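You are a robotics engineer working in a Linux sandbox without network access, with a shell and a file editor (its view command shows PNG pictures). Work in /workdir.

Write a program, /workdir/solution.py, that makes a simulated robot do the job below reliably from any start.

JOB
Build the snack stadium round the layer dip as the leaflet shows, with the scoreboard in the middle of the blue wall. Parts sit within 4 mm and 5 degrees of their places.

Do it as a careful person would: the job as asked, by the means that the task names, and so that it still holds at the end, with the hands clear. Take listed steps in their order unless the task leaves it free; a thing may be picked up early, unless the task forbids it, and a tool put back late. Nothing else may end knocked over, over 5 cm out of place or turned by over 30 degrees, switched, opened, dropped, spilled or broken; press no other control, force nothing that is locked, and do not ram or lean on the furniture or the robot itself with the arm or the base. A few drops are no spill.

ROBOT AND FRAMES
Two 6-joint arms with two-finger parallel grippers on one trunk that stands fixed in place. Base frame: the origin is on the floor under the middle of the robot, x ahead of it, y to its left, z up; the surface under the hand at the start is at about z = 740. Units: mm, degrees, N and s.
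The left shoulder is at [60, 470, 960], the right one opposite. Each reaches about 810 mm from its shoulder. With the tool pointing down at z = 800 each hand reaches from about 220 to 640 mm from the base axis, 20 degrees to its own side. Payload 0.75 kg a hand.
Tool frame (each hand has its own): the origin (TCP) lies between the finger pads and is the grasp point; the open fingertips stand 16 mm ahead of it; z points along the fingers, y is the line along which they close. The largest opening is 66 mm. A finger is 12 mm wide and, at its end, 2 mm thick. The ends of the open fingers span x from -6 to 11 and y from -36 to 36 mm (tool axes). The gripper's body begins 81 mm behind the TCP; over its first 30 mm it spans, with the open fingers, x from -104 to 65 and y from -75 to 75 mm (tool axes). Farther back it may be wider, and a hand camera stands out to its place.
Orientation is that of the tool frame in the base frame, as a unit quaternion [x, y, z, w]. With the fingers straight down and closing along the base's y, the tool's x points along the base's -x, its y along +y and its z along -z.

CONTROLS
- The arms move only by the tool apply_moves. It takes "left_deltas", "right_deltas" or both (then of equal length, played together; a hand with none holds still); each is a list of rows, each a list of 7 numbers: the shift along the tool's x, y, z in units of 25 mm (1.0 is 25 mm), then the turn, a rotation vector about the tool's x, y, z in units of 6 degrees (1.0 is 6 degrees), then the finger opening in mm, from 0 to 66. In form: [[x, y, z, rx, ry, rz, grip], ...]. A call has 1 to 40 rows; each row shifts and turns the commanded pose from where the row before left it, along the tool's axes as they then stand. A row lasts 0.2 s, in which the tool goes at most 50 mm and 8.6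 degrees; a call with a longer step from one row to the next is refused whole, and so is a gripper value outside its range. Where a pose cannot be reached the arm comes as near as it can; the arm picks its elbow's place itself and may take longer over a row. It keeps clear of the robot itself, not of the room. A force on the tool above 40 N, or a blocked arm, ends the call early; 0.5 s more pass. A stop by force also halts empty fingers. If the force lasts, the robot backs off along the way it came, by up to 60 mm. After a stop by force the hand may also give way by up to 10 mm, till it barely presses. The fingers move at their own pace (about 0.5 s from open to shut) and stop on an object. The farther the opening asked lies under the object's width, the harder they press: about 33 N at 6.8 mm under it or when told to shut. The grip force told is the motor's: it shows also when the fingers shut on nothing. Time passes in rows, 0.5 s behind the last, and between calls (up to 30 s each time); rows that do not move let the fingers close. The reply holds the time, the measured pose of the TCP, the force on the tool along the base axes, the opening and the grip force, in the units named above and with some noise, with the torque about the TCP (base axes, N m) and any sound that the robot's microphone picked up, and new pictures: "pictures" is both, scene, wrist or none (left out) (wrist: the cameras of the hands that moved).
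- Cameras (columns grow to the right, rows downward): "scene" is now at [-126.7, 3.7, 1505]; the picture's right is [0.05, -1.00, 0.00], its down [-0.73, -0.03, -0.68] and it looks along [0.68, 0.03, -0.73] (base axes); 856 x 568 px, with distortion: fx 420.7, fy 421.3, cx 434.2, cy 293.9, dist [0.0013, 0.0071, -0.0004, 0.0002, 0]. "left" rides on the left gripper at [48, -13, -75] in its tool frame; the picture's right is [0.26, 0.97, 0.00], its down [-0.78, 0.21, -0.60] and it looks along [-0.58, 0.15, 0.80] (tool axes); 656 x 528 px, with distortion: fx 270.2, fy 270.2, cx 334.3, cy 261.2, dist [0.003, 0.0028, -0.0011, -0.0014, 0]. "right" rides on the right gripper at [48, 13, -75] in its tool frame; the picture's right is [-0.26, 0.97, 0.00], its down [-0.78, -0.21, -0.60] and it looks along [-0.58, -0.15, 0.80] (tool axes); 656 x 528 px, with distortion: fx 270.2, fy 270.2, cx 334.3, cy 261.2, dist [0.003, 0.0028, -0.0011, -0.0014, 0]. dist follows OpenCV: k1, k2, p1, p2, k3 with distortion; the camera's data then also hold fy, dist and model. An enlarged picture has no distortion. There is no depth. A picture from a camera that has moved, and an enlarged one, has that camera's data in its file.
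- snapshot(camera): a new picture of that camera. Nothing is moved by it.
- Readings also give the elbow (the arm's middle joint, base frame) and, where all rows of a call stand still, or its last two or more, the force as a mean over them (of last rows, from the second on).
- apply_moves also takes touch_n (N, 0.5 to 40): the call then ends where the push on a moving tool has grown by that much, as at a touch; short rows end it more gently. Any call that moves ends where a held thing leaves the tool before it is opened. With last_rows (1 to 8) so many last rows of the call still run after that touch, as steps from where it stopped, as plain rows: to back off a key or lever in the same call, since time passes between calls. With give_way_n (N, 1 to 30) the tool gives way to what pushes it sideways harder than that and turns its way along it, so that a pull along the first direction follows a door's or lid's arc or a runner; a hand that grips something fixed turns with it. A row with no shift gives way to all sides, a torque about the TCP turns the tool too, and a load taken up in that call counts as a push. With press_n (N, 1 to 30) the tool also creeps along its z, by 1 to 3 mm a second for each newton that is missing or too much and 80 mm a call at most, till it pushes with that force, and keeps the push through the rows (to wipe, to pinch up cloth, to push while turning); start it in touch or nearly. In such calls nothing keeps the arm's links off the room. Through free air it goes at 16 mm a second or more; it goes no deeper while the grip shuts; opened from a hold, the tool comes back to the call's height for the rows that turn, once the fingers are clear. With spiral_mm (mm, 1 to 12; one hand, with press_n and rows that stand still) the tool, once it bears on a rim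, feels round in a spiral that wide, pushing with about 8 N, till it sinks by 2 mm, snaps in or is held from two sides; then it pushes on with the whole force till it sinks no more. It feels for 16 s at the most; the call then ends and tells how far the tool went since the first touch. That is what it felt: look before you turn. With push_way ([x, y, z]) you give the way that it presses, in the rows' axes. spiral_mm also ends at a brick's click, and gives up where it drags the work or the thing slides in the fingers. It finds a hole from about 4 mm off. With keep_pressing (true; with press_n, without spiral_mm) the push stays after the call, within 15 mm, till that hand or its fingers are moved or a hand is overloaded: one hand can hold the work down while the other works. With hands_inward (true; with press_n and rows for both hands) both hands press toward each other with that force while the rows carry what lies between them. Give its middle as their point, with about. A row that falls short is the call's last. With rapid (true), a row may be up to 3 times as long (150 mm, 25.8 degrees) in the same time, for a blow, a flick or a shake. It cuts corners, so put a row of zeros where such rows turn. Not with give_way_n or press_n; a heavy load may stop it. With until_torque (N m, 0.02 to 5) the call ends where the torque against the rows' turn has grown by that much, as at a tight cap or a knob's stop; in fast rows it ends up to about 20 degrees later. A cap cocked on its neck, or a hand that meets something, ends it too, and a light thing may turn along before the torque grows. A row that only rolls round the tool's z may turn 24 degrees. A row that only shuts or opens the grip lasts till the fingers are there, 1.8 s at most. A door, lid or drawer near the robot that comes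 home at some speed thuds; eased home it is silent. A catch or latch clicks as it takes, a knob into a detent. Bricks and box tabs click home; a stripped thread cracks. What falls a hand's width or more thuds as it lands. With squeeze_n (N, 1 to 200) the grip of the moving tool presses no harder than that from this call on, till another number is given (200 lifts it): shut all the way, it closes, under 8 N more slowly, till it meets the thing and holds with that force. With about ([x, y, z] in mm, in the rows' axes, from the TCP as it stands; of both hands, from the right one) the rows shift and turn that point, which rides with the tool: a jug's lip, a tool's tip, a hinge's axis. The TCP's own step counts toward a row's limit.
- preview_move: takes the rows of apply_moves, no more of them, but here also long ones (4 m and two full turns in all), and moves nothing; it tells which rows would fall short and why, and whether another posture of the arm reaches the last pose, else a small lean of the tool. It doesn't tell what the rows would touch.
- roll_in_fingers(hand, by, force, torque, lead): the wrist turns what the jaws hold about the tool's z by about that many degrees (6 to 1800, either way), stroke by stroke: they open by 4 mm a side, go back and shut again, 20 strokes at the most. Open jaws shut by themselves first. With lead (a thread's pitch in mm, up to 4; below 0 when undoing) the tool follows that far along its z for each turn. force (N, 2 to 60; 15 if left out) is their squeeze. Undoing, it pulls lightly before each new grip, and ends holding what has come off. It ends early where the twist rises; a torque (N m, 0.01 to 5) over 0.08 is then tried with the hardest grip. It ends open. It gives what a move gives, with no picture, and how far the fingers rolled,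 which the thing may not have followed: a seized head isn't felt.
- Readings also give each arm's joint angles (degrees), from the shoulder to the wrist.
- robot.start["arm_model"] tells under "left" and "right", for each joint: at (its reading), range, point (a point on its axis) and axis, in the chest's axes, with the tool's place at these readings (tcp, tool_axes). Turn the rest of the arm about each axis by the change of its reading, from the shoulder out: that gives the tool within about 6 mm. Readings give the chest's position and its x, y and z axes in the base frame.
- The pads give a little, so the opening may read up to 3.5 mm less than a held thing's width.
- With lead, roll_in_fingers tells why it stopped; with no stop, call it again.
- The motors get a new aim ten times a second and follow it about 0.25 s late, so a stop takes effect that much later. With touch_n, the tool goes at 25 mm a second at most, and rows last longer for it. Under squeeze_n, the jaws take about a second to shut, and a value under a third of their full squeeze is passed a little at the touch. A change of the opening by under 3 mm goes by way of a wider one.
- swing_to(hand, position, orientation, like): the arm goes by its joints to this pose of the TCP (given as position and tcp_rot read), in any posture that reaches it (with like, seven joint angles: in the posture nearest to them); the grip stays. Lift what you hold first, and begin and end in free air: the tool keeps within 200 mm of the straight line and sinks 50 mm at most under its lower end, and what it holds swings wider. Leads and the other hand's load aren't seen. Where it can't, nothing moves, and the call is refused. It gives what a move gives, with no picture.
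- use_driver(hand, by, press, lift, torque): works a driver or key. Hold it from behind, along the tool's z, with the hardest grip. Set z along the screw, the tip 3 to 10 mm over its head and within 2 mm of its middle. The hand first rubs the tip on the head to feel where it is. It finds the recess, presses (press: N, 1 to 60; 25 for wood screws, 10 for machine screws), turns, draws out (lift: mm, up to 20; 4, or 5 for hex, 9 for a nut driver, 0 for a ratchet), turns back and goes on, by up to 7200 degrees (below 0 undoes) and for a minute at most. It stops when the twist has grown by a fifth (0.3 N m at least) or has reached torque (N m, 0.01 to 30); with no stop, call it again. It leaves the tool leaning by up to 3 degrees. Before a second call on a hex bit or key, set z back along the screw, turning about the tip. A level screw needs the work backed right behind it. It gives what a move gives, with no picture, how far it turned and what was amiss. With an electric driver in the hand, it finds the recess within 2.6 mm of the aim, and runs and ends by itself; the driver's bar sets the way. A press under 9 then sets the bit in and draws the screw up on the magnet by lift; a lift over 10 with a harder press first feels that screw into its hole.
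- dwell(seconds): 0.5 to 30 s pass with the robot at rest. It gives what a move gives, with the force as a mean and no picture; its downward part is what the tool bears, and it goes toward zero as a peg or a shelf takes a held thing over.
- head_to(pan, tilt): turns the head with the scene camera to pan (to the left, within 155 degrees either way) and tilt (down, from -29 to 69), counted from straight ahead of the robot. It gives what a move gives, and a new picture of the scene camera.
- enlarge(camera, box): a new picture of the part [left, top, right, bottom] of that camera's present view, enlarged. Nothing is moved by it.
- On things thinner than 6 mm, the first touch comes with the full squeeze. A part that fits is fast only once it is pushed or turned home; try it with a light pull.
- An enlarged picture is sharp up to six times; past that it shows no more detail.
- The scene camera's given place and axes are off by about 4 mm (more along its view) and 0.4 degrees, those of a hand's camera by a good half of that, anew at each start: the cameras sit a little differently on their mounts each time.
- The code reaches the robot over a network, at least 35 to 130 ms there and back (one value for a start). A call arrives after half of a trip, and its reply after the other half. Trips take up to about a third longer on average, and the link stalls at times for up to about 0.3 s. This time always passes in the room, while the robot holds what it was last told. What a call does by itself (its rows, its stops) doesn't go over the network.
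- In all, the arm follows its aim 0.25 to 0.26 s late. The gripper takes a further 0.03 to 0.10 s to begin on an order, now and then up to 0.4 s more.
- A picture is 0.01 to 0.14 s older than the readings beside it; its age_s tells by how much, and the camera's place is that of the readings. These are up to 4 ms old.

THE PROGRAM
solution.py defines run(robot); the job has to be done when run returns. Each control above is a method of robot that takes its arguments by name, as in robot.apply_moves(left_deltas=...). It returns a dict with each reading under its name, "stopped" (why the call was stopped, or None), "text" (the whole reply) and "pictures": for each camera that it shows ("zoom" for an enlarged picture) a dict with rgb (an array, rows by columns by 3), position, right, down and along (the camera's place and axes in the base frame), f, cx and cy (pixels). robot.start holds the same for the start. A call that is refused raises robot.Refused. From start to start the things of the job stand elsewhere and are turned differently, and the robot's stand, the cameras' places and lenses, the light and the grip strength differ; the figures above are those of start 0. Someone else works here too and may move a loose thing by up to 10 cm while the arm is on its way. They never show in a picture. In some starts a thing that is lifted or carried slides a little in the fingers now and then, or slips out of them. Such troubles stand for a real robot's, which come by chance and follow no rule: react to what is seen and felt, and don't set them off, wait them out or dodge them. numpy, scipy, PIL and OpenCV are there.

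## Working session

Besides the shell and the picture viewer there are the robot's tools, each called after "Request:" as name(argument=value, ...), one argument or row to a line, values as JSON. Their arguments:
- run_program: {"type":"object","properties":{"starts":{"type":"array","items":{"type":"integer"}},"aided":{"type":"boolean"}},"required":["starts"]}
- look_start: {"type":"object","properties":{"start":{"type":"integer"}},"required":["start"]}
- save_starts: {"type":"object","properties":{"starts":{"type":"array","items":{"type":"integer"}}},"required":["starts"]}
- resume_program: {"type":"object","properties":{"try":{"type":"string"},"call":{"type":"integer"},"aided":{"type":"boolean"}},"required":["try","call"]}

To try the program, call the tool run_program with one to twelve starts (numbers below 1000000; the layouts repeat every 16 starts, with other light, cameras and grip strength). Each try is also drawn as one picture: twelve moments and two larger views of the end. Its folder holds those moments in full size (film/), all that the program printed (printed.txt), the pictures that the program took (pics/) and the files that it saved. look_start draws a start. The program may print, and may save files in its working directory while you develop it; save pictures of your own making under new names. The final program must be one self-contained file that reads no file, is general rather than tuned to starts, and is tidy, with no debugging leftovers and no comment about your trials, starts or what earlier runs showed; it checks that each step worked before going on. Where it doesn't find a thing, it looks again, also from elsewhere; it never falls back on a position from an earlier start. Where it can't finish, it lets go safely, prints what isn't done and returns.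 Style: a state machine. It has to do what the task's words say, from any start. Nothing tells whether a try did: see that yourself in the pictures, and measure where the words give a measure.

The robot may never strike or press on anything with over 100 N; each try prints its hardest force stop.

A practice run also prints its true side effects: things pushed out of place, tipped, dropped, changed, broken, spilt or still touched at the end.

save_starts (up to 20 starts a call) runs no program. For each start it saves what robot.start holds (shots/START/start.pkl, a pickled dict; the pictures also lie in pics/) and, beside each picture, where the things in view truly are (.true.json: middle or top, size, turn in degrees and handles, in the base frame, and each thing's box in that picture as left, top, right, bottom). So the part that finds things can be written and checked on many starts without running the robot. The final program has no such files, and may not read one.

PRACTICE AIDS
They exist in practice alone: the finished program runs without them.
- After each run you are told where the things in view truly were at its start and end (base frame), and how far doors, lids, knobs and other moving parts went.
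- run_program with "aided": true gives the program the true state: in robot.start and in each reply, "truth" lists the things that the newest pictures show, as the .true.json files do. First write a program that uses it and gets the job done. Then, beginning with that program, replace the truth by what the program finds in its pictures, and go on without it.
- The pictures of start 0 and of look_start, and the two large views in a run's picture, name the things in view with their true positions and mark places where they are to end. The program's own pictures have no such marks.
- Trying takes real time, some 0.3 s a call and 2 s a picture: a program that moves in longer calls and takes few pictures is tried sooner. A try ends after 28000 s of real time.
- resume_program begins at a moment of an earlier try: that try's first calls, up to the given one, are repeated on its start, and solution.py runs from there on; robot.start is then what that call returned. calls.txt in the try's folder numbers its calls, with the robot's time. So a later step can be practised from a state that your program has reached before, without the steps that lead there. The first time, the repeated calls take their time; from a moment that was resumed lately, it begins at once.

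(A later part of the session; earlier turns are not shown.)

View /workdir/start0/pics/000_scene.png

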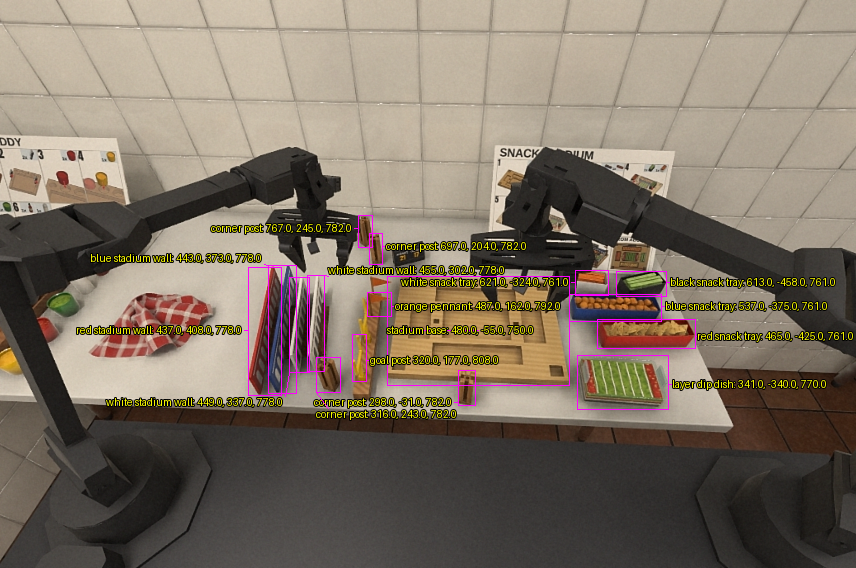

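```bash
cd /workdir; grep -n "spiral\|press_n" dev/*.py | cut -c1-220; ls runs; grep -l "spiral" runs/*/calls.txt runs/*/printed.txt 2>/dev/null
```

```text
dev/dry.py:24:            if 'press_n' in o: T=shifted(T,-Z*(15 if o['press_n']>6 else 20))
dev/xlib.py:78:    def spiral(s,a,press,width):
dev/xlib.py:80:        a.note(s.robot.apply_moves(**{a.hand+'_deltas':[[0,0,0,0,0,0,a.grip]]*3},press_n=press,spiral_mm=width,push_way=way,pictures='none'))
dev/xlib.py:81:        txt=a.reply['text'];print('   spiral',round(a.reply['time']-t0,1),'s',a.reply['stopped'],[l for l in txt.split('\n') if not l.startswith(('left_','right_','time','chest','head','truth'))][:4] if 1 
dev/xlib.py:90:            s.spiral(a,press,width);print('   kin err',s.err(p,goal()));s.look('after',a,p,spread(2,3),extra,anchors=anchors,focus=focus);e=s.err(p,goal());print('   RESULT',e)
002_start0
003_start0
004_start0
005_start1
005_start2
006_start15
006_start4
006_start7
007_start0
007_start1
007_start12
007_start2
007_start3
007_start5
008_start0
008_start1
008_start12
008_start2
008_start3
008_start5
008_start6
008_start7
009_start0
009_start1
009_start2
009_start3
009_start5
009_start6
010_start0
010_start1
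010_start2
010_start3
010_start4
010_start5
010_start6
010_start7
011_start10
011_start11
011_start12
011_start13
011_start14
011_start15
011_start8
011_start9
012_start0
012_start13
012_start14
012_start5
012_start6
012_start7
013_start7
014_start14
014_start9
015_start14
016_start14
017_start14
018_start14
runs/008_start0/printed.txt
runs/008_start1/printed.txt
runs/008_start12/printed.txt
runs/008_start2/printed.txt
runs/008_start3/printed.txt
runs/008_start6/printed.txt
runs/008_start7/printed.txt
```

```bash
cd /workdir; cat src/p7b_planner.py src/p7c_foreman.py
```

```text
# ---------------------------------------------------------------------------
# Planning: which hand takes a part, by which grasp, and where the other takes it over
# ---------------------------------------------------------------------------

LEAST_GAP = 1.5
PLAYS = (8.0, 5.0, 3.0, 2.0)
WAY_OUT = np.array([0.0, 12, 26, 45, 70])
LIFT = 12.0
HANDOVER_COST = 10.0
GOOD_ENOUGH = 0.7
HANDOVER_SPOTS = np.array([(x, y, 0.0) for x in (350, 430) for y in (-90, 0, 90)])
LEVEL_TURNS = turn_about(2, np.arange(0, 360, 10) * DEG)
ANY_TURNS = np.array([turn_about(2, yaw * DEG) @ turn_about(1, lean * DEG) @ turn_about(2, spin)
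                      for lean, count in ((0, 1), (25, 6), (50, 8), (75, 12), (100, 12), (125, 8))
                      for spin in np.arange(count) * 2 * np.pi / count for yaw in range(0, 360, 20)])


def closeness(gap):
    """The cost of passing things at this gap."""
    return np.where(gap < LEAST_GAP, np.inf, (np.maximum(8 - gap, 0) / 3) ** 2)


@dataclass
class Move:
    """A hand takes or leaves a part at a pose, with this opening, coming or going along this way."""
    cost: float = np.inf
    arm: Arm = None
    grasp: Grasp = None
    place: np.ndarray = None
    opening: float = WIDEST
    way: np.ndarray = None

    @property
    def tool(self):
        return self.place @ self.grasp.tool

    def backed(self, distance):
        return shifted(self.tool, self.way * distance)


def cheapest(moves):
    return min(moves, key=lambda move: move.cost, default=Move())


def rate_moves(arm, shape, grasps, place, obstacles, rise):
    """For each grasp, the best move at a pose of the part, which also has to rise from there."""
    moves = [Move() for _ in grasps]
    tools = place @ np.array([grasp.tool for grasp in grasps])
    effort = np.maximum(arm.strain(tools), arm.strain(shifted_each(tools, Z * rise)))
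    effort[lowest(body_boxes(arm.side), tools) < TABLE + 25] = np.inf
    others, everything = Solids(obstacles), Solids([*obstacles, (shape.solid, place)])
    for width in {grasp.width for grasp in grasps}:
        live = np.flatnonzero(np.isfinite(effort) & [grasp.width == width for grasp in grasps])
        shut = hand_boxes(width, arm.side)
        live = live[others.gap(shut, tools[live]) >= LEAST_GAP]
        rising = least_gap(others, shut, tools[live], Z, np.linspace(0, rise, 4))
        for play, ways in itertools.product(PLAYS, (np.tile(Z, (len(live), 1)), -tools[live, :3, 2])):
            opening = min(width + 2 * play, WIDEST)
            gaps = np.minimum(rising, least_gap(everything, hand_boxes(opening, arm.side), tools[live], ways, WAY_OUT))
            costs = closeness(gaps) + np.maximum(effort[live], arm.strain(shifted_each(tools[live], ways * 45)))
            for index, cost, way in zip(live, costs, ways):
                if cost < moves[index].cost:
                    moves[index] = Move(cost, arm, grasps[index], place, opening, way)
    return moves


def shifted_each(tools, shifts):
    result = tools.copy()
    result[:, :3, 3] += shifts
    return result


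def least_gap(solids, boxes, tools, ways, distances):
    return np.min([solids.gap(boxes, shifted_each(tools, ways * distance)) for distance in distances], axis=0)


class Planner:
    """The cheapest ways for the parts of one kind into one seat."""

    def __init__(self, world, seat, obstacles):
        self.world, self.seat, self.kind, self.obstacles = world, seat, seat.kind, obstacles
        self.puts = {arm: self.rate_puts(arm, self.kind.grasps) for arm in world.arms}
        self.holding = np.array([grasp.holding for grasp in self.kind.grasps])
        self.finish = {arm: np.array([move.cost for move in self.puts[arm]]) for arm in world.arms}

    def rate_puts(self, arm, grasps):
        goal = self.seat.goal(self.world.base)
        options = [rate_moves(arm, self.kind.shape, grasps, goal @ upright(yaw=yaw), self.obstacles, self.seat.depth + LIFT)
                   for yaw in range(0, 360, self.kind.period)]
        return [replace(move, cost=move.cost + grasp.guiding) for grasp, move in zip(grasps, map(cheapest, zip(*options)))]

    def least_costs(self, arm, passes):
        """For each grasp, a lower bound on the cost from holding the part to having it seated."""
        onward = HANDOVER_COST + self.least_costs(self.world.other(arm), passes - 1).min() if passes else np.inf
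        return self.holding + np.minimum(self.finish[arm], onward)

    def take(self, part, passes, limit=np.inf):
        """The best way to pick a part up, with the cost of all that follows."""
        options = []
        for arm in self.world.arms:
            moves = rate_moves(arm, part.shape, self.kind.grasps, part.world, self.obstacles, part.rise)
            options += [(move.cost + part.misgivings(move) + bound, move, put)
                        for move, bound, put in zip(moves, self.least_costs(arm, passes), self.puts[arm]) if move.arm]
        best = Move()
        for bound, move, put in sorted(options, key=lambda option: option[0])[:80]:
            limit = min(limit, best.cost - GOOD_ENOUGH)
            if bound >= limit:
                break
            spent = move.cost + part.misgivings(move) + move.grasp.holding
            rest = self.onward(move.arm, move.grasp, put, passes, limit - spent)
            best = cheapest([best, replace(move, cost=spent + rest.cost)])
        return best

    def onward(self, giver, held, put, passes, limit=np.inf):
        """From a hold: to put the part in its seat, or the other hand's move to take it over."""
        if not passes:
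            return put
        best, taker = put, self.world.other(giver)
        bounds = HANDOVER_COST + self.least_costs(taker, passes - 1)
        live = np.flatnonzero(bounds < min(best.cost, limit))
        crowding = self.crowding(giver, held, taker, [self.kind.grasps[index] for index in live])
        for bound, index, crowded in sorted(zip(bounds[live] + crowding, live, crowding))[:30 // passes ** 2]:
            if bound >= min(best.cost, limit):
                break
            move = self.meeting(giver, held, taker, self.kind.grasps[index])
            spent = HANDOVER_COST + crowded + move.cost + self.holding[index]
            if spent < min(best.cost, limit):
                rest = self.onward(taker, move.grasp, self.puts[taker][index], passes - 1, min(best.cost, limit) - spent)
                best = cheapest([best, replace(move, cost=spent + rest.cost)])
        return best

    def crowding(self, giver, held, taker, grasps):
        """The cost of both hands being on the part, while one comes and the other goes."""
        if not grasps:
            return np.zeros(0)
        tools = np.array([grasp.tool for grasp in grasps])
        staying = Solids([(hand_boxes(held.width, giver.side), held.tool)])
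        coming = least_gap(staying, hand_boxes(max(grasp.width for grasp in grasps) + 2 * PLAYS[0], taker.side),
                           tools, -tools[:, :3, 2], WAY_OUT)
        going = Solids([(hand_boxes(held.width + 2 * PLAYS[0], giver.side), held.tool @ pose(-Z * way)) for way in WAY_OUT])
        return closeness(np.minimum(coming, going.gap(hand_boxes(min(grasp.width for grasp in grasps), taker.side), tools)) - 2)

    def meeting(self, giver, held, taker, grasp):
        """The best pose of the part in the air between the two hands."""
        turns = LEVEL_TURNS if self.kind.level else ANY_TURNS
        turns = turns[(turns @ (grasp.tool - held.tool)[:3, 2])[:, 1] * giver.side > 0.6]
        places = np.tile(np.eye(4), (len(turns), len(HANDOVER_SPOTS), 1, 1))
        places[..., :3, :3] = turns[:, None]
        places[..., :3, 3] = HANDOVER_SPOTS - (turns @ (held.tool + grasp.tool)[:3, 3] / 2)[:, None]
        places = places.reshape(-1, 4, 4)
        if not len(places):
            return Move()
        hand = hand_boxes(WIDEST)
        places[:, 2, 3] += self.world.headroom + 3 - np.min(
            [lowest(hand, places @ held.tool), lowest(hand, places @ grasp.tool), lowest(self.kind.shape.solid, places)], axis=0)
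        costs = giver.strain(places @ held.tool) + (1 - places[:, 2, 2]) + np.maximum(
            taker.strain(places @ grasp.tool), taker.strain(places @ grasp.tool @ pose(-Z * WAY_OUT[-1])))
        costs += np.maximum(giver.strain(places @ held.tool @ pose(-Z * WAY_OUT[-1])) - 1, 0)
        place = places[np.argmin(costs)]
        return Move(costs.min(), taker, grasp, place, min(grasp.width + 2 * PLAYS[0], WIDEST), -(place @ grasp.tool)[:3, 2])


# ---------------------------------------------------------------------------
# Errands: what to do next, so that every part and every seat is within reach
# ---------------------------------------------------------------------------

EASY = 5.0
PULLS = (24.0, 43.0)
SPARE_SPOTS = np.array([(x, y, 0.0) for x in range(250, 581, 15) for y in range(-500, 651, 25)])


@dataclass
class Errand:
    """A part to be taken by a move, and then seated, dragged to an end pose, or else put aside."""
    part: Part
    move: Move
    seat: Seat = None
    planner: Planner = None
    passes: int = 0
    end: np.ndarray = None
    turn: np.ndarray = None
    misses: int = 0


def dragged(part, point, pull):
    """Where a flat part ends when it is pulled over the table by one of its points."""
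    lever = carry(part.world, point) * (1, 1, 0) - part.world[:3, 3] * (1, 1, 0)
    size = 0.27 * np.linalg.norm(np.ptp(part.shape.bounds, axis=0)[:2])
    turn = np.cross(lever, pull) / (size ** 2 + lever @ lever)
    return nudged(part.world, np.r_[pull - np.cross(turn, lever), turn])


class Foreman:
    def __init__(self, world):
        self.world = world
        self.reserved = []
        self.base_plan = None
        self.prepared = False

    def next_errand(self, seat):
        """An errand on the way to filling a seat, or None if there is no way."""
        errand = None if self.prepared else self.base_errand() or self.stranded_errand()
        self.prepared = errand is None
        if errand:
            return errand
        world = self.world
        planners = {part: Planner(world, seat, world.obstacles([part])) for part in world.free(seat.kind)}
        if seat.kind.pinches:
            errand = self.delivery(planners, 0, 2 * EASY)
            for part in sorted(planners, key=lambda part: (part.shifts, abs(part.world[1, 3] - world.base.world[1, 3]))):
                errand = errand or self.fetching(part)
        return errand or self.delivery(planners, 1) or self.delivery(planners, 2)

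    def delivery(self, planners, passes, limit=np.inf):
        """The cheapest errand that takes one of some parts to the seat, with so many handovers at most."""
        best = None
        for part, planner in planners.items():
            move = planner.take(part, passes, limit)
            if move.cost < limit:
                best, limit = Errand(part, move, planner.seat, planner, passes), move.cost
        return best

    def foreseen(self, seat):
        """What will stand about when a seat's turn comes, less the free parts of its own kind."""
        world = self.world
        earlier = world.seats[:world.seats.index(seat)]
        used = [part for part in world.known if any(part.kind is other.kind for other in (*earlier, seat))]
        return world.obstacles(used) + [(other.kind.shape.solid, other.goal(world.base)) for other in earlier]

    def last_seat(self, kind):
        return [seat for seat in self.world.seats if seat.kind is kind][-1]

    @property
    def small_parts(self):
        return [part for part in self.world.known if part.kind.pinches and part.on is None]

    # Bringing the far seats within reach

    def awkwardness(self, place, limit=np.inf):
        """How hard the far seats would be to fill if the base stood at this place."""
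        world, total = self.world, 0.0
        for seat in reversed([seat for seat in world.seats if seat.place[1, 3] > 0]):
            built = [(other.kind.shape.solid, place @ other.place) for other in world.seats[:world.seats.index(seat)]]
            moved = replace(seat, place=inverse(world.base.world) @ place @ seat.place)
            planner = Planner(world, moved, world.room() + built + [(world.base.shape.solid, place)])
            total += np.clip(min(planner.least_costs(arm, 0).min() for arm in world.arms) - EASY, 0, 100)
            if total >= limit:
                break
        return total

    def plan_base(self):
        """The grasps and the end pose for drawing the base nearer, if that is worth while."""
        world, base = self.world, self.world.base
        others = Solids(world.things([base, *self.small_parts]))
        best, plan = self.awkwardness(base.world) - EASY, ()
        for pull, x in itertools.product(PULLS, (0, 60, -60)):
            grasps = [grasp for grasp in base.kind.grasps if grasp.tool[0, 3] == x]
            end = dragged(base, grasps[0].tool[:3, 3], -pull * X)
            if best > 0 and others.gap(base.shape.solid, end)[0] > 4:
                cost = self.awkwardness(end, best)
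                if cost < best:
                    best, plan = cost - 1, (grasps, end)
        return plan

    def base_errand(self):
        if self.base_plan is None:
            self.base_plan = self.plan_base()
        return self.handling(self.world.base, *self.base_plan) if self.base_plan and not self.world.base.shifts else None

    # Bringing the far parts within reach

    def stranded_errand(self):
        """Fetch a part that the growing stadium would cut off."""
        for part in sorted(self.small_parts, key=lambda part: part.place[0, 3]):
            seat = self.last_seat(part.kind)
            later = self.grip(part, part.kind.grasps, self.foreseen(seat))
            errand = later.cost > EASY and self.fetching(part)
            if errand:
                return errand
        return None

    def fetching(self, part, depth=0):
        """Put a small part aside, after drawing the holder back if it is in the hand's way."""
        world, holder = self.world, self.world.holder
        if part not in self.small_parts or part.shifts > 1 or depth > 2:
            return None
        grasps = part.kind.grasps + part.kind.pinches
        best, end = self.grip(part, grasps, world.obstacles(self.small_parts)).cost, None
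        if holder.place is not None and not holder.shifts:
            group = [holder, *world.riders(holder)]
            for pull in PULLS:
                shift = -pull * holder.world[:3, 0] * np.sign(holder.world[0, 0])
                moved = [(other.shape.solid, shifted(other.world, shift)) for other in group]
                cost = self.grip(part, grasps, world.obstacles(self.small_parts + group) + moved).cost if best > EASY else best
                if cost < best - 3:
                    best, end = cost, shifted(holder.world, shift)
        return end is not None and self.handling(holder, holder.kind.grasps, end, depth) or self.handling(part, grasps, None, depth)

    def grip(self, part, grasps, obstacles, end=None):
        """The best move to take a part, or to drag it to an end pose and leave it there."""
        moves = []
        for arm in self.world.arms:
            taking = rate_moves(arm, part.shape, grasps, part.world, obstacles, part.rise * (end is None))
            leaving = taking if end is None else rate_moves(arm, part.shape, grasps, end, obstacles, 0)
            moves += [replace(move, cost=max(move.cost, last.cost) + move.grasp.holding + part.misgivings(move))
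                      for move, last in zip(taking, leaving) if move.arm]
        return cheapest(moves)

    def handling(self, part, grasps, end=None, depth=0):
        """The errand to drag a part or put it aside, or one that first clears the way for that."""
        world = self.world
        small = [other for other in self.small_parts if other is not part]
        ideal, actual = (self.grip(part, grasps, world.obstacles([part, *away]), end) for away in (small, []))
        if not ideal.arm:
            return None
        places = [part.world] if end is None else [part.world, end]
        swept = [(hand_boxes(ideal.opening, ideal.arm.side), replace(ideal, place=place).backed(distance))
                 for place in places for distance in WAY_OUT]
        run_over = [] if end is None else [other for other in small if Solids(solids_of([other])).gap(part.shape.solid, end)[0] < 8]
        if not run_over and actual.cost <= ideal.cost + 2:
            return Errand(part, actual, end=end)
        self.reserved += swept + [(part.shape.solid, places[-1])]
        nearest = min(run_over or small, key=lambda other: Solids(swept).gap(other.shape.solid, other.world)[0])
        return self.fetching(nearest, depth + 1) or (Errand(part, actual, end=end) if actual.arm and not run_over else None)

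    def spare_move(self, part, arm, held):
        """Where a hand can leave a part on the table so that it is easy to take on to its seat."""
        world = self.world
        seat = next(seat for seat in world.seats if seat.part is None)
        seat, detour = (seat, 3 * EASY) if seat.kind is part.kind else (self.last_seat(part.kind), 3 * EASY / part.kind.count)
        radius = np.abs(part.shape.bounds[:, :2]).max()
        spots = SPARE_SPOTS[world.bare(SPARE_SPOTS, 0.5 * radius + 12)]
        places = shifted(upright(z=TABLE), spots)[:, None] @ np.array([upright(yaw=yaw) for yaw in range(0, 360, 15)])
        gaps = Solids(world.things([part]) + self.reserved).gap(part.shape.solid, places)
        room = Solids(world.obstacles([part])).gap(hand_boxes(held.width + 2 * PLAYS[1], arm.side), places @ held.tool)
        crowding = (closeness((gaps - 8) / 2) + closeness(room)).reshape(places.shape[:2])
        planner = Planner(world, seat, self.foreseen(seat))
        bounds = {taker: planner.holding + np.minimum(planner.finish[taker], detour) for taker in world.arms}
        wanted = {taker: np.argsort(bounds[taker])[:24] for taker in world.arms}
        bounds = {taker: bounds[taker][wanted[taker]] for taker in world.arms}
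        costs = crowding + arm.strain(places @ held.tool) + np.min(
            [taker.strain(places @ part.kind.grasps[index].tool) + bound
             for taker in world.arms for index, bound in zip(wanted[taker], bounds[taker])], axis=0).clip(max=50)
        options = [(row, column) for row in range(len(spots)) for column in np.argsort(costs[row])[:4]]
        best = Move()
        for option in sorted(options, key=costs.__getitem__)[:200]:
            if costs[option] >= best.cost - GOOD_ENOUGH:
                break
            place = places[option]
            move = rate_moves(arm, part.shape, [held], place, world.obstacles([part]), LIFT)[0]
            if move.arm:
                obstacles = planner.obstacles + solids_of([other for other in world.free(part.kind) if other is not part])
                again = min(taking.cost + bound for taker in world.arms for taking, bound in zip(rate_moves(
                    taker, part.shape, [part.kind.grasps[index] for index in wanted[taker]], place, obstacles, part.rise), bounds[taker]))
                best = cheapest([best, replace(move, cost=move.cost + crowding[option] + min(again, 50))])
        return best
```

```bash
cd /workdir; for f in runs/008_start*/printed.txt; do echo $f; grep -B1 -A2 "spiral" $f | cut -c1-330; done; sed -n 74,96p dev/xlib.py | cut -c1-260
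```

```text
runs/008_start0/printed.txt
  trial (0, 0) err [-3.98  2.65 12.58 -0.25  0.91  0.7 ]
   spiral 20.7 s None ['left hand out of reach, approached as far as the arm can: row 3 (row 3: joint 6 at its end (1 is at the shoulder); short by 0.0 mm and 0.0 degrees)', "left joints allow a turn about the tool's z of: [350.0, 0.0]", 'the left tool went since the first touch: [1.3, -5.5, -2.2]'] F [0.5, -0.4, 11.4] moved [ -
   sync moved [ 0.63 -1.13  0.23 -0.41 -0.32 -0.22]
   kin err [ -3.28  -8.9  -50.54  -1.23  -0.62  -0.45]
--
  trial (0, 1.5) err [-2.81  6.19  4.01  0.96  1.48  0.35]
   spiral 20.3 s None ['left hand out of reach, approached as far as the arm can: row 3 (row 3: joint 6 at its end (1 is at the shoulder); short by 0.0 mm and 0.0 degrees)', "left joints allow a turn about the tool's z of: [350.0, 0.0]", 'the left tool went since the first touch: [-2.2, 2.5, -2.3]'] F [1.4, 0.1, 19.7] moved [ -2
   sync moved [ 0.24 -0.57  0.47  0.12 -0.05 -0.12]
   kin err [ -2.43   2.79 -50.72   0.01  -0.87  -0.73]
--
  trial (0, -1.5) err [-1.25  0.07  7.44  0.68  1.2  -0.26]
   spiral 8.1 s stopped in row 3 (left hand): it sank and bears again, or is held from two sides; the commanded pose is now the measured one ["left joints allow a turn about the tool's z of: [340.0, 0.0]", 'the left tool went since the first touch: [2.2, -6.5, -6.8]', 'stopped in row 3 (left hand): it sank and bears again, or is
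   sync moved [ 0.23 -0.28  0.05 -0.47 -0.11  0.13]
   kin err [  0.77 -11.15 -55.59  -0.01  -0.5   -1.43]
--
  trial (0, 0, 2) err [-0.5  -0.14 18.42 -0.09 -0.17  2.05]
   spiral 12.6 s None ["left joints allow a turn about the tool's z of: [340.0, 0.0]"] F [-1.9, 1.2, 3.6] moved [ -1.88  -6.72 -76.71  -0.47  -0.65  -0.92]
   sync moved [-0.27  0.14 -0.33 -0.05  0.12  0.09]
   kin err [ -3.32 -10.03 -58.2   -0.7   -0.62   1.24]
--
  trial (0, 0) err [-2.32  0.42 11.59  0.27  0.73 -0.43]
   spiral 12.6 s None ['left hand out of reach, approached as far as the arm can: row 3 (row 3: joint 6 at its end (1 is at the shoulder); short by 0.0 mm and 0.0 degrees)', "left joints allow a turn about the tool's z of: [350.0, 0.0]"] F [-0.2, 1.2, 4.2] moved [ -2.71  -4.13 -45.93   0.09   0.31  -0.21]
   sync moved [-0.8  -1.56 -0.31  0.32  0.15 -0.24]
   kin err [ -7.25  -4.37 -34.8    0.75   1.11  -0.88]
runs/008_start1/printed.txt
  trial (0, 0) err [-0.12  0.72 14.08  0.02 -0.04  0.01]
   spiral 18.2 s None ["left joints allow a turn about the tool's z of: [220.0, -130.0]", 'the left tool went since the first touch: [-0.4, 0.9, -0.8]'] F [0.1, 2.0, 9.6] moved [  1.8    0.16 -14.7   -0.7   -2.42   0.89]
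   sync moved [-0.05 -0.08  0.06  0.16 -0.02 -0.18]
   kin err [ 3.58  0.39 -0.5  -0.52 -2.48  0.72]
--
  trial (0, 0) err [ 2.01 -2.1  15.4  -0.32 -0.16  0.1 ]
   spiral 17.1 s None ["left joints allow a turn about the tool's z of: [260.0, -90.0]", 'the left tool went since the first touch: [3.3, 1.8, -3.8]'] F [2.5, 3.9, 10.9] moved [ 4.17  2.01 -5.43 -1.12 -1.43  5.5 ]
   sync moved [-0.14 -0.18  0.23  0.05  0.04 -0.17]
   kin err [ 7.47 -1.6  10.13 -1.37 -1.56  5.43]
--
  trial (0, 0) err [-1.01 -0.99 14.03 -0.08  0.06 -0.56]
   spiral 17.4 s None ["left joints allow a turn about the tool's z of: [270.0, -80.0]", 'the left tool went since the first touch: [0.6, 0.7, -4.2]'] F [-8.4, 4.0, 15.2] moved [ 1.93  0.21 -6.12 -1.16 -0.87 -4.94]
   sync moved [ 0.46 -0.12  0.34  0.01 -0.08 -0.07]
   kin err [ 2.21 -1.64  8.2  -1.22 -0.89 -5.58]
runs/008_start12/printed.txt
  trial (1.5, 0) err [ 0.46  0.73 14.55  0.33  0.3  -0.21]
   spiral 18.2 s None ["left joints allow a turn about the tool's z of: [250.0, -100.0]", 'the left tool went since the first touch: [0.5, 0.2, -0.6]'] F [7.5, -10.1, 10.3] moved [  1.95  -1.43 -15.11  -1.81  -1.66  -1.3 ]
   sync moved [ 0.1  -0.47  0.37 -0.15 -0.09  0.07]
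   kin err [ 3.76 -2.69 -0.2  -1.65 -1.43 -1.44]
--
  trial (0, 1.5) err [ 0.6  -1.74 16.43 -0.64 -0.1   0.01]
   spiral 17.4 s None ["left joints allow a turn about the tool's z of: [250.0, -100.0]", 'the left tool went since the first touch: [1.6, -0.7, -1.6]'] F [5.7, -9.4, 7.3] moved [ 2.62 -1.21 -4.78 -0.86 -0.68 -0.9 ]
   sync moved [-0.02  0.09  0.2   0.02  0.03  0.05]
   kin err [ 3.63 -3.53 11.86 -1.49 -0.73 -0.84]
--
  trial (-1.5, 0) err [-1.55  0.06 15.15 -0.05  0.08  0.31]
   spiral 11.3 s stopped in row 3 (left hand): it sank and bears again, or is held from two sides; the commanded pose is now the measured one ["left joints allow a turn about the tool's z of: [240.0, -100.0]", 'the left tool went since the first touch: [7.5, 0.5, -5.9]', 'stopped in row 3 (left hand): it sank and bears again, or
   sync moved [ 0.23  0.56  0.11  0.12 -0.01  0.13]
   kin err [ 6.8  -0.24  5.2  -0.82 -0.51 -0.47]
--
  trial (0, -1.5) err [-0.59 -2.05 15.3   0.04 -0.07 -0.13]
   spiral 17.4 s None ["left joints allow a turn about the tool's z of: [280.0, -60.0]", 'the left tool went since the first touch: [0.0, 0.2, -1.9]'] F [7.3, -4.3, 9.9] moved [ 1.62 -0.18 -4.01 -1.79 -1.54  0.72]
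   sync moved [-0.02 -0.26  0.1   0.17 -0.03 -0.29]
   kin err [ 2.1  -3.68 11.43 -1.61 -1.61  0.31]
--
  trial (2, 2) err [ 1.3   1.95 14.9  -0.34  0.09  0.39]
   spiral 3.9 s stopped in row 3 (left hand): it sank and bears again, or is held from two sides; the commanded pose is now the measured one ["left joints allow a turn about the tool's z of: [270.0, -70.0]", 'the left tool went since the first touch: [0.8, -2.4, -11.1]', 'stopped in row 3 (left hand): it sank and bears again, or
   sync moved [-0.14 -0.25  0.21  0.03 -0.05 -0.08]
   kin err [ 3.1  -1.93  0.45 -0.3  -0.59  0.16]
--
  trial (0, 0) err [ 0.39 -1.7  15.   -0.46  0.05 -0.08]
   spiral 17.4 s None ["left joints allow a turn about the tool's z of: [280.0, -70.0]", 'the left tool went since the first touch: [-0.8, 0.4, -1.3]'] F [3.6, 1.9, 11.6] moved [ 0.06 -0.06 -3.68 -1.34 -1.55  1.04]
   sync moved [-0.19 -0.09 -0.04  0.03  0.15  0.01]
   kin err [ 1.24 -2.75 11.33 -1.8  -1.34  0.97]
runs/008_start2/printed.txt
  trial (2, 0) err [ 0.5  -0.83 14.27  0.03  0.04  0.66]
   spiral 18.2 s None ["right joints allow a turn about the tool's z of: [120.0, -220.0]", 'the right tool went since the first touch: [0.8, 1.5, -5.4]'] F [-1.1, 1.2, 7.2] moved [ 4.41  3.65 -9.21  0.96 -1.2  -0.53]
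   sync moved [-0.1  -0.06 -0.06  0.02  0.14  0.09]
   kin err [-3.78  5.14  6.21  1.12  0.98  0.21]
--
  trial (0, 2) err [ 0.38  0.23 13.34 -0.24 -0.14  0.11]
   spiral 18.4 s None ["right joints allow a turn about the tool's z of: [130.0, -210.0]", 'the right tool went since the first touch: [1.3, 0.3, -1.3]'] F [12.8, 12.2, 5.8] moved [  2.8    1.25 -14.63   1.87  -1.67  -0.77]
   sync moved [-0.04  0.52 -0.16  0.04 -0.05 -0.01]
   kin err [-2.96  5.67  0.92  1.54  1.71 -0.68]
--
  trial (-2, 0) err [-1.68  0.75 15.37  0.38 -0.21  0.11]
   spiral 3.6 s stopped in row 3 (right hand): it sank and bears again, or is held from two sides; the commanded pose is now the measured one ["right joints allow a turn about the tool's z of: [130.0, -210.0]", 'the right tool went since the first touch: [0.5, 1.2, -11.9]', 'stopped in row 3 (right hand): it sank and bears again
   sync moved [-0.18 -0.08  0.1  -0.08  0.08 -0.11]
   kin err [-3.3   2.69  1.24  0.78  0.31 -0.39]
--
  trial (0, -2) err [ 0.47 -1.11 12.88 -0.3   0.21 -0.75]
   spiral 10.3 s stopped in row 3 (right hand): it sank and bears again, or is held from two sides; the commanded pose is now the measured one ["right joints allow a turn about the tool's z of: [130.0, -220.0]", 'the right tool went since the first touch: [0.7, 5.6, -11.9]', 'stopped in row 3 (right hand): it sank and bears agai
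   sync moved [-0.05  0.11 -0.01 -0.01  0.04  0.17]
   kin err [-5.33  2.32  0.63  1.75  0.08 -0.96]
--
  trial (0, 0, 1.5) err [ 0.91 -1.3  15.05 -0.08 -0.26  1.66]
   spiral 9.0 s stopped in row 3 (right hand): it sank and bears again, or is held from two sides; the commanded pose is now the measured one ["right joints allow a turn about the tool's z of: [130.0, -220.0]", 'the right tool went since the first touch: [-2.2, 6.7, -6.2]', 'stopped in row 3 (right hand): it sank and bears again
   sync moved [ 0.03  0.04 -0.07  0.05  0.07  0.11]
   kin err [-8.84  2.13  9.34  1.93  1.46  0.6 ]
--
  trial (0, 0) err [-1.13  0.29 15.77 -0.06  0.07 -0.01]
   spiral 15.9 s stopped in row 3 (right hand): it sank and bears again, or is held from two sides; the commanded pose is now the measured one ["right joints allow a turn about the tool's z of: [130.0, -210.0]", 'the right tool went since the first touch: [0.2, 9.5, -12.2]', 'stopped in row 3 (right hand): it sank and bears agai
   sync moved [-0.09  0.02 -0.    0.03  0.04 -0.02]
   kin err [-11.37   3.78   1.48   1.73   0.4   -0.24]
runs/008_start3/printed.txt
  trial (2, 0) err [ 1.57  0.12 14.82 -0.05 -0.07 -0.08]
   spiral 18.0 s None ["right joints allow a turn about the tool's z of: [230.0, -110.0]", 'the right tool went since the first touch: [-0.6, -0.3, -0.7]'] F [3.4, 2.5, 14.0] moved [ -0.04   0.6  -13.64   1.24  -1.15  -0.53]
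   sync moved [-0.04  0.22 -0.01 -0.11  0.   -0.13]
   kin err [ 0.14  0.85  1.58  1.08  1.09 -0.73]
--
  trial (0, 2) err [ 0.06  3.14 14.66  0.09  0.04 -0.08]
   spiral 17.5 s None ["right joints allow a turn about the tool's z of: [240.0, -110.0]", 'the right tool went since the first touch: [1.0, 0.2, -2.2]'] F [4.2, 7.7, 12.1] moved [ 3.3   1.97 -2.76  1.88 -1.76  0.97]
   sync moved [-0.14  0.13 -0.09  0.04 -0.02 -0.04]
   kin err [-3.12  6.84 12.52  1.83  1.99  0.85]
--
  trial (-2, 0) err [-1.46 -0.7  15.4  -0.23  0.12 -0.07]
   spiral 18.4 s None ["right joints allow a turn about the tool's z of: [240.0, -100.0]", 'the right tool went since the first touch: [-0.5, -0.5, -0.3]'] F [-8.9, -6.5, 12.8] moved [  3.24   0.77 -13.62   1.3   -1.28  -0.51]
   sync moved [-0.28  0.26  0.03  0.05  0.02  0.23]
   kin err [-3.23  2.96  2.3   1.    1.5  -0.35]
--
  trial (0, -2) err [ 0.47 -4.35 14.33 -0.03 -0.35  0.17]
   spiral 17.4 s None ["right joints allow a turn about the tool's z of: [240.0, -100.0]", 'the right tool went since the first touch: [3.0, -0.9, -0.9]'] F [-6.5, -5.2, 11.8] moved [ 4.39  0.95 -2.11  1.39 -0.32 -0.84]
   sync moved [-0.2   0.53  0.19  0.09  0.02  0.28]
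   kin err [-1.83  0.16 12.95  0.25  1.13 -0.4 ]
--
  trial (0, 0, 1.2) err [ 0.07  1.33 14.05 -0.05  0.17  1.03]
   spiral 2.9 s stopped in row 3 (right hand): it sank and bears again, or is held from two sides; the commanded pose is now the measured one ["right joints allow a turn about the tool's z of: [250.0, -100.0]", 'the right tool went since the first touch: [0.8, 1.8, -11.2]', 'stopped in row 3 (right hand): it sank and bears again
   sync moved [-0.01 -0.01 -0.09  0.01  0.01  0.03]
   kin err [-2.93  3.15  1.85 -0.12  0.81 -0.07]
--
  trial (0, 0) err [ 1.3  -0.79 15.22 -0.07  0.11  0.  ]
   spiral 17.9 s None ["right joints allow a turn about the tool's z of: [250.0, -100.0]", 'the right tool went since the first touch: [2.1, 0.6, -5.7]'] F [0.6, -1.1, 9.5] moved [  2.32   2.66 -11.7    0.82  -0.17  -0.58]
   sync moved [-0.13  0.1  -0.02 -0.08  0.01  0.01]
   kin err [-1.84  1.63  3.77  0.08  0.85 -0.57]
runs/008_start5/printed.txt
runs/008_start6/printed.txt
  trial (0, 0) err [-0.17 -0.08 12.34 -0.13 -0.04  0.12]
   spiral 18.0 s None ["left joints allow a turn about the tool's z of: [230.0, -120.0]", 'the left tool went since the first touch: [-0.4, 0.5, -0.3]'] F [-1.7, 2.0, 10.9] moved [  1.39   1.15 -12.47  -0.24  -1.79  -0.29]
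   sync moved [-0.06 -0.05  0.26  0.14  0.02 -0.14]
   kin err [ 2.6   0.83  0.14 -0.3  -1.81 -0.31]
--
  trial (0, 0) err [ 0.39 -0.54 15.67  0.04  0.2  -0.14]
   spiral 4.7 s stopped in row 3 (left hand): it sank and bears again, or is held from two sides; the commanded pose is now the measured one ["left joints allow a turn about the tool's z of: [260.0, -80.0]", 'the left tool went since the first touch: [2.6, -1.8, -11.0]', 'stopped in row 3 (left hand): it sank and bears again, or
   sync moved [ 0.02 -0.    0.09  0.01  0.   -0.04]
   kin err [ 4.57 -3.77  0.84 -0.63 -1.09 -0.7 ]
--
  trial (0, 0) err [-1.05  0.32 16.4  -0.12  0.28 -0.07]
   spiral 10.1 s stopped in row 3 (left hand): it sank and bears again, or is held from two sides; the commanded pose is now the measured one ["left joints allow a turn about the tool's z of: [250.0, -90.0]", 'the left tool went since the first touch: [0.6, -0.4, -22.6]', 'stopped in row 3 (left hand): it sank and bears again, o
   sync moved [-0.12  0.   -0.01 -0.05  0.08  0.03]
   kin err [ 0.76  8.37 -7.74  2.47 -0.72 -2.02]
--
  trial (0, 1.2) err [-1.66  1.63 17.74 -0.1   0.46 -0.19]
   spiral 17.9 s None ["left joints allow a turn about the tool's z of: [250.0, -100.0]", 'the left tool went since the first touch: [0.5, 0.4, -6.7]'] F [4.1, 1.9, 9.5] moved [ 3.56 -1.02 -9.61 -0.84 -2.38  0.93]
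   sync moved [ 0.33  0.92  0.44 -0.08 -0.01  0.33]
   kin err [-0.2   8.04  8.18  2.26 -0.51  1.08]
--
  trial (1.2, 0) err [ 2.01  0.01 16.25 -0.23 -0.34  0.24]
   spiral 5.0 s stopped in row 3 (left hand): it sank and bears again, or is held from two sides; the commanded pose is now the measured one ["left joints allow a turn about the tool's z of: [240.0, -100.0]", 'the left tool went since the first touch: [1.2, 0.3, -38.1]', 'stopped in row 3 (left hand): it sank and bears again, or
   sync moved [-0.08 -0.12  0.02 -0.11  0.04  0.07]
   kin err [  1.83   4.15 -27.75   0.4   -0.8    0.65]
--
  trial (-1.2, 0) err [-1.63 -1.42 18.43  0.06  0.17 -0.18]
   spiral 20.0 s None ["left joints allow a turn about the tool's z of: [240.0, -100.0]", 'the left tool went since the first touch: [1.4, -1.3, -4.3]'] F [-2.1, -1.4, 10.0] moved [  3.79  -0.83 -46.66  -0.12  -1.42  -3.33]
   sync moved [-0.04 -0.83  0.23 -0.15  0.03 -0.22]
   kin err [ -0.64   3.61 -28.44   1.45  -0.17  -3.74]
--
  trial (0, 0) err [-0.06  0.9  17.9  -0.33 -0.27  0.42]
   spiral 5.9 s stopped in row 3 (left hand): it sank and bears again, or is held from two sides; the commanded pose is now the measured one ["left joints allow a turn about the tool's z of: [240.0, -100.0]", 'the left tool went since the first touch: [0.7, 1.0, -23.4]', 'stopped in row 3 (left hand): it sank and bears again, or
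   sync moved [-0.25 -0.41 -0.08  0.06  0.01 -0.25]
   kin err [  2.56   4.85 -27.11  -1.46  -0.08   1.56]
runs/008_start7/printed.txt
  trial (1.5, 0) err [ 0.53 -0.73 14.57 -0.2  -0.05  0.22]
   spiral 18.0 s None ["left joints allow a turn about the tool's z of: [240.0, -110.0]", 'the left tool went since the first touch: [-0.5, 0.7, -3.0]'] F [-2.8, 6.7, 10.6] moved [  1.11   0.23 -14.97  -0.62  -1.14  -3.07]
   sync moved [-0.06 -0.11  0.01  0.03 -0.07  0.04]
   kin err [ 1.09  1.8  -0.41  1.01 -0.63 -2.81]
--
  trial (0, 1.5) err [ 0.15  3.11 17.03  0.3   0.16 -0.05]
   spiral 17.5 s None ["left joints allow a turn about the tool's z of: [240.0, -100.0]", 'the left tool went since the first touch: [-1.8, 0.5, -3.0]'] F [0.2, 1.1, 10.8] moved [-1.35 -0.87 -7.39 -1.71 -1.36  0.4 ]
   sync moved [-0.99 -0.68 -0.29  0.14 -0.04 -0.14]
   kin err [ 3.6   2.46  9.37  1.69 -1.41  0.21]
--
  trial (-1.5, 0) err [ 2.97 -0.09 16.07 -0.09 -0.26 -0.67]
   spiral 17.4 s None ["left joints allow a turn about the tool's z of: [250.0, -90.0]", 'the left tool went since the first touch: [-7.7, 1.1, -4.6]'] F [4.4, -6.0, 8.4] moved [-7.16  0.51 -7.93 -0.91 -1.59 -0.32]
   sync moved [ 0.05 -0.12  0.19  0.07 -0.11 -0.13]
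   kin err [ 3.6  -5.23  8.53  1.61 -1.09 -1.13]
--
  trial (0, -1.5) err [-2.92  0.12 14.5   0.2   0.33 -0.1 ]
   spiral 14.3 s stopped in row 3 (left hand): it sank and bears again, or is held from two sides; the commanded pose is now the measured one ["left joints allow a turn about the tool's z of: [250.0, -100.0]", 'the left tool went since the first touch: [-10.8, -0.8, -13.9]', 'stopped in row 3 (left hand): it sank and bears again
   sync moved [ 0.12 -0.18  0.27 -0.07 -0.08  0.09]
   kin err [-0.89 -8.99 -2.44  1.4  -0.02 -0.94]
--
  trial (2, 2) err [ 2.68  2.75 17.15  0.14 -0.19  0.07]
   spiral 18.1 s None ["left joints allow a turn about the tool's z of: [240.0, -100.0]", 'the left tool went since the first touch: [0.0, 0.9, -2.1]'] F [-11.6, 11.0, 14.5] moved [  0.62   0.53 -18.66  -0.35  -0.69  -0.87]
   sync moved [ 0.25 -0.3   0.23 -0.05 -0.13  0.1 ]
   kin err [ 2.92  4.56 -1.28  0.96 -0.6  -0.7 ]
--
  trial (0, 0) err [-0.55 -0.93 14.75 -0.18  0.54 -0.04]
   spiral 18.4 s None ["left joints allow a turn about the tool's z of: [240.0, -100.0]", 'the left tool went since the first touch: [2.9, -0.9, -0.8]'] F [6.7, -8.5, 9.4] moved [  2.84  -0.94 -18.78  -1.22  -1.01  -1.33]
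   sync moved [ 0.33 -0.23  0.29 -0.07 -0.13 -0.05]
   kin err [ 2.05  3.58 -3.79  0.96 -0.74 -1.41]
        g=p.world@G;a.line(shifted(g,Z*25));a.settle(shifted(g,Z*25),tolerance=.8,tries=2);a.line(g,.15)
        s.grip(a,0);p.move_to(a);p.place=pose((p.place[0,3],inverse(G)[1,3],p.place[2,3]),p.place[:3,:3])
        a.line(shifted(a.world,Z*lift),.2);s.look('lifted',a,p,spread(2,2))
    def err(s,p,goal): return twist_between(np.eye(4),inverse(goal)@p.world)*D6
    def spiral(s,a,press,width):
        way=(a.world[:3,:3].T@-Z).tolist();q0=a.q.copy();t0=a.reply['time']
        a.note(s.robot.apply_moves(**{a.hand+'_deltas':[[0,0,0,0,0,0,a.grip]]*3},press_n=press,spiral_mm=width,push_way=way,pictures='none'))
        txt=a.reply['text'];print('   spiral',round(a.reply['time']-t0,1),'s',a.reply['stopped'],[l for l in txt.split('\n') if not l.startswith(('left_','right_','time','chest','head','truth'))][:4] if 1 else '','F',a.reply[a.hand+'_wrist_force'],'moved',twis
        h=a.world;a.sync(a.q+a.band(a.q).mean(0));print('   sync moved',twist_between(h,a.world)*D6)
    def trials(s,a,p,goal,depth,offs,press=10,width=4,anchors=None,extra={},up=50,focus=None):
        a.assume(a.errors)
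        for k,off in enumerate(offs):
            tgt=lambda h:goal()@upright(*off[:2],depth+h,*off[2:])@inverse(p.place)
            if k==0: s.go(a,tgt(up))
            a.line(tgt(12));s.look('high',a,p,spread(1.5,1.5),extra,anchors=anchors,focus=focus)
            a.line(tgt(3),.1);print('  trial',off,'err',s.err(p,goal()))
            s.spiral(a,press,width);print('   kin err',s.err(p,goal()));s.look('after',a,p,spread(2,3),extra,anchors=anchors,focus=focus);e=s.err(p,goal());print('   RESULT',e)
            if k==len(offs)-1 and e[2]<depth/2: return True
            a.line(shifted(a.world,Z*(depth-e[2]+12)),.15)
        return False
    def leave(s,a,p,opening,on,up=60):
        p.move_to(on);s.grip(a,opening);a.line(shifted(a.world,Z*up));s.look('left',a,p,spread(1.5,1.5))
    def save(s): pickle.dump(dict(lag=s.lag,looks=s.looks,errors={a.hand:a.errors for a in s.W.arms},start=s.robot.start,extra=getattr(s,'extra',None)),open('log.pkl','wb'))
```

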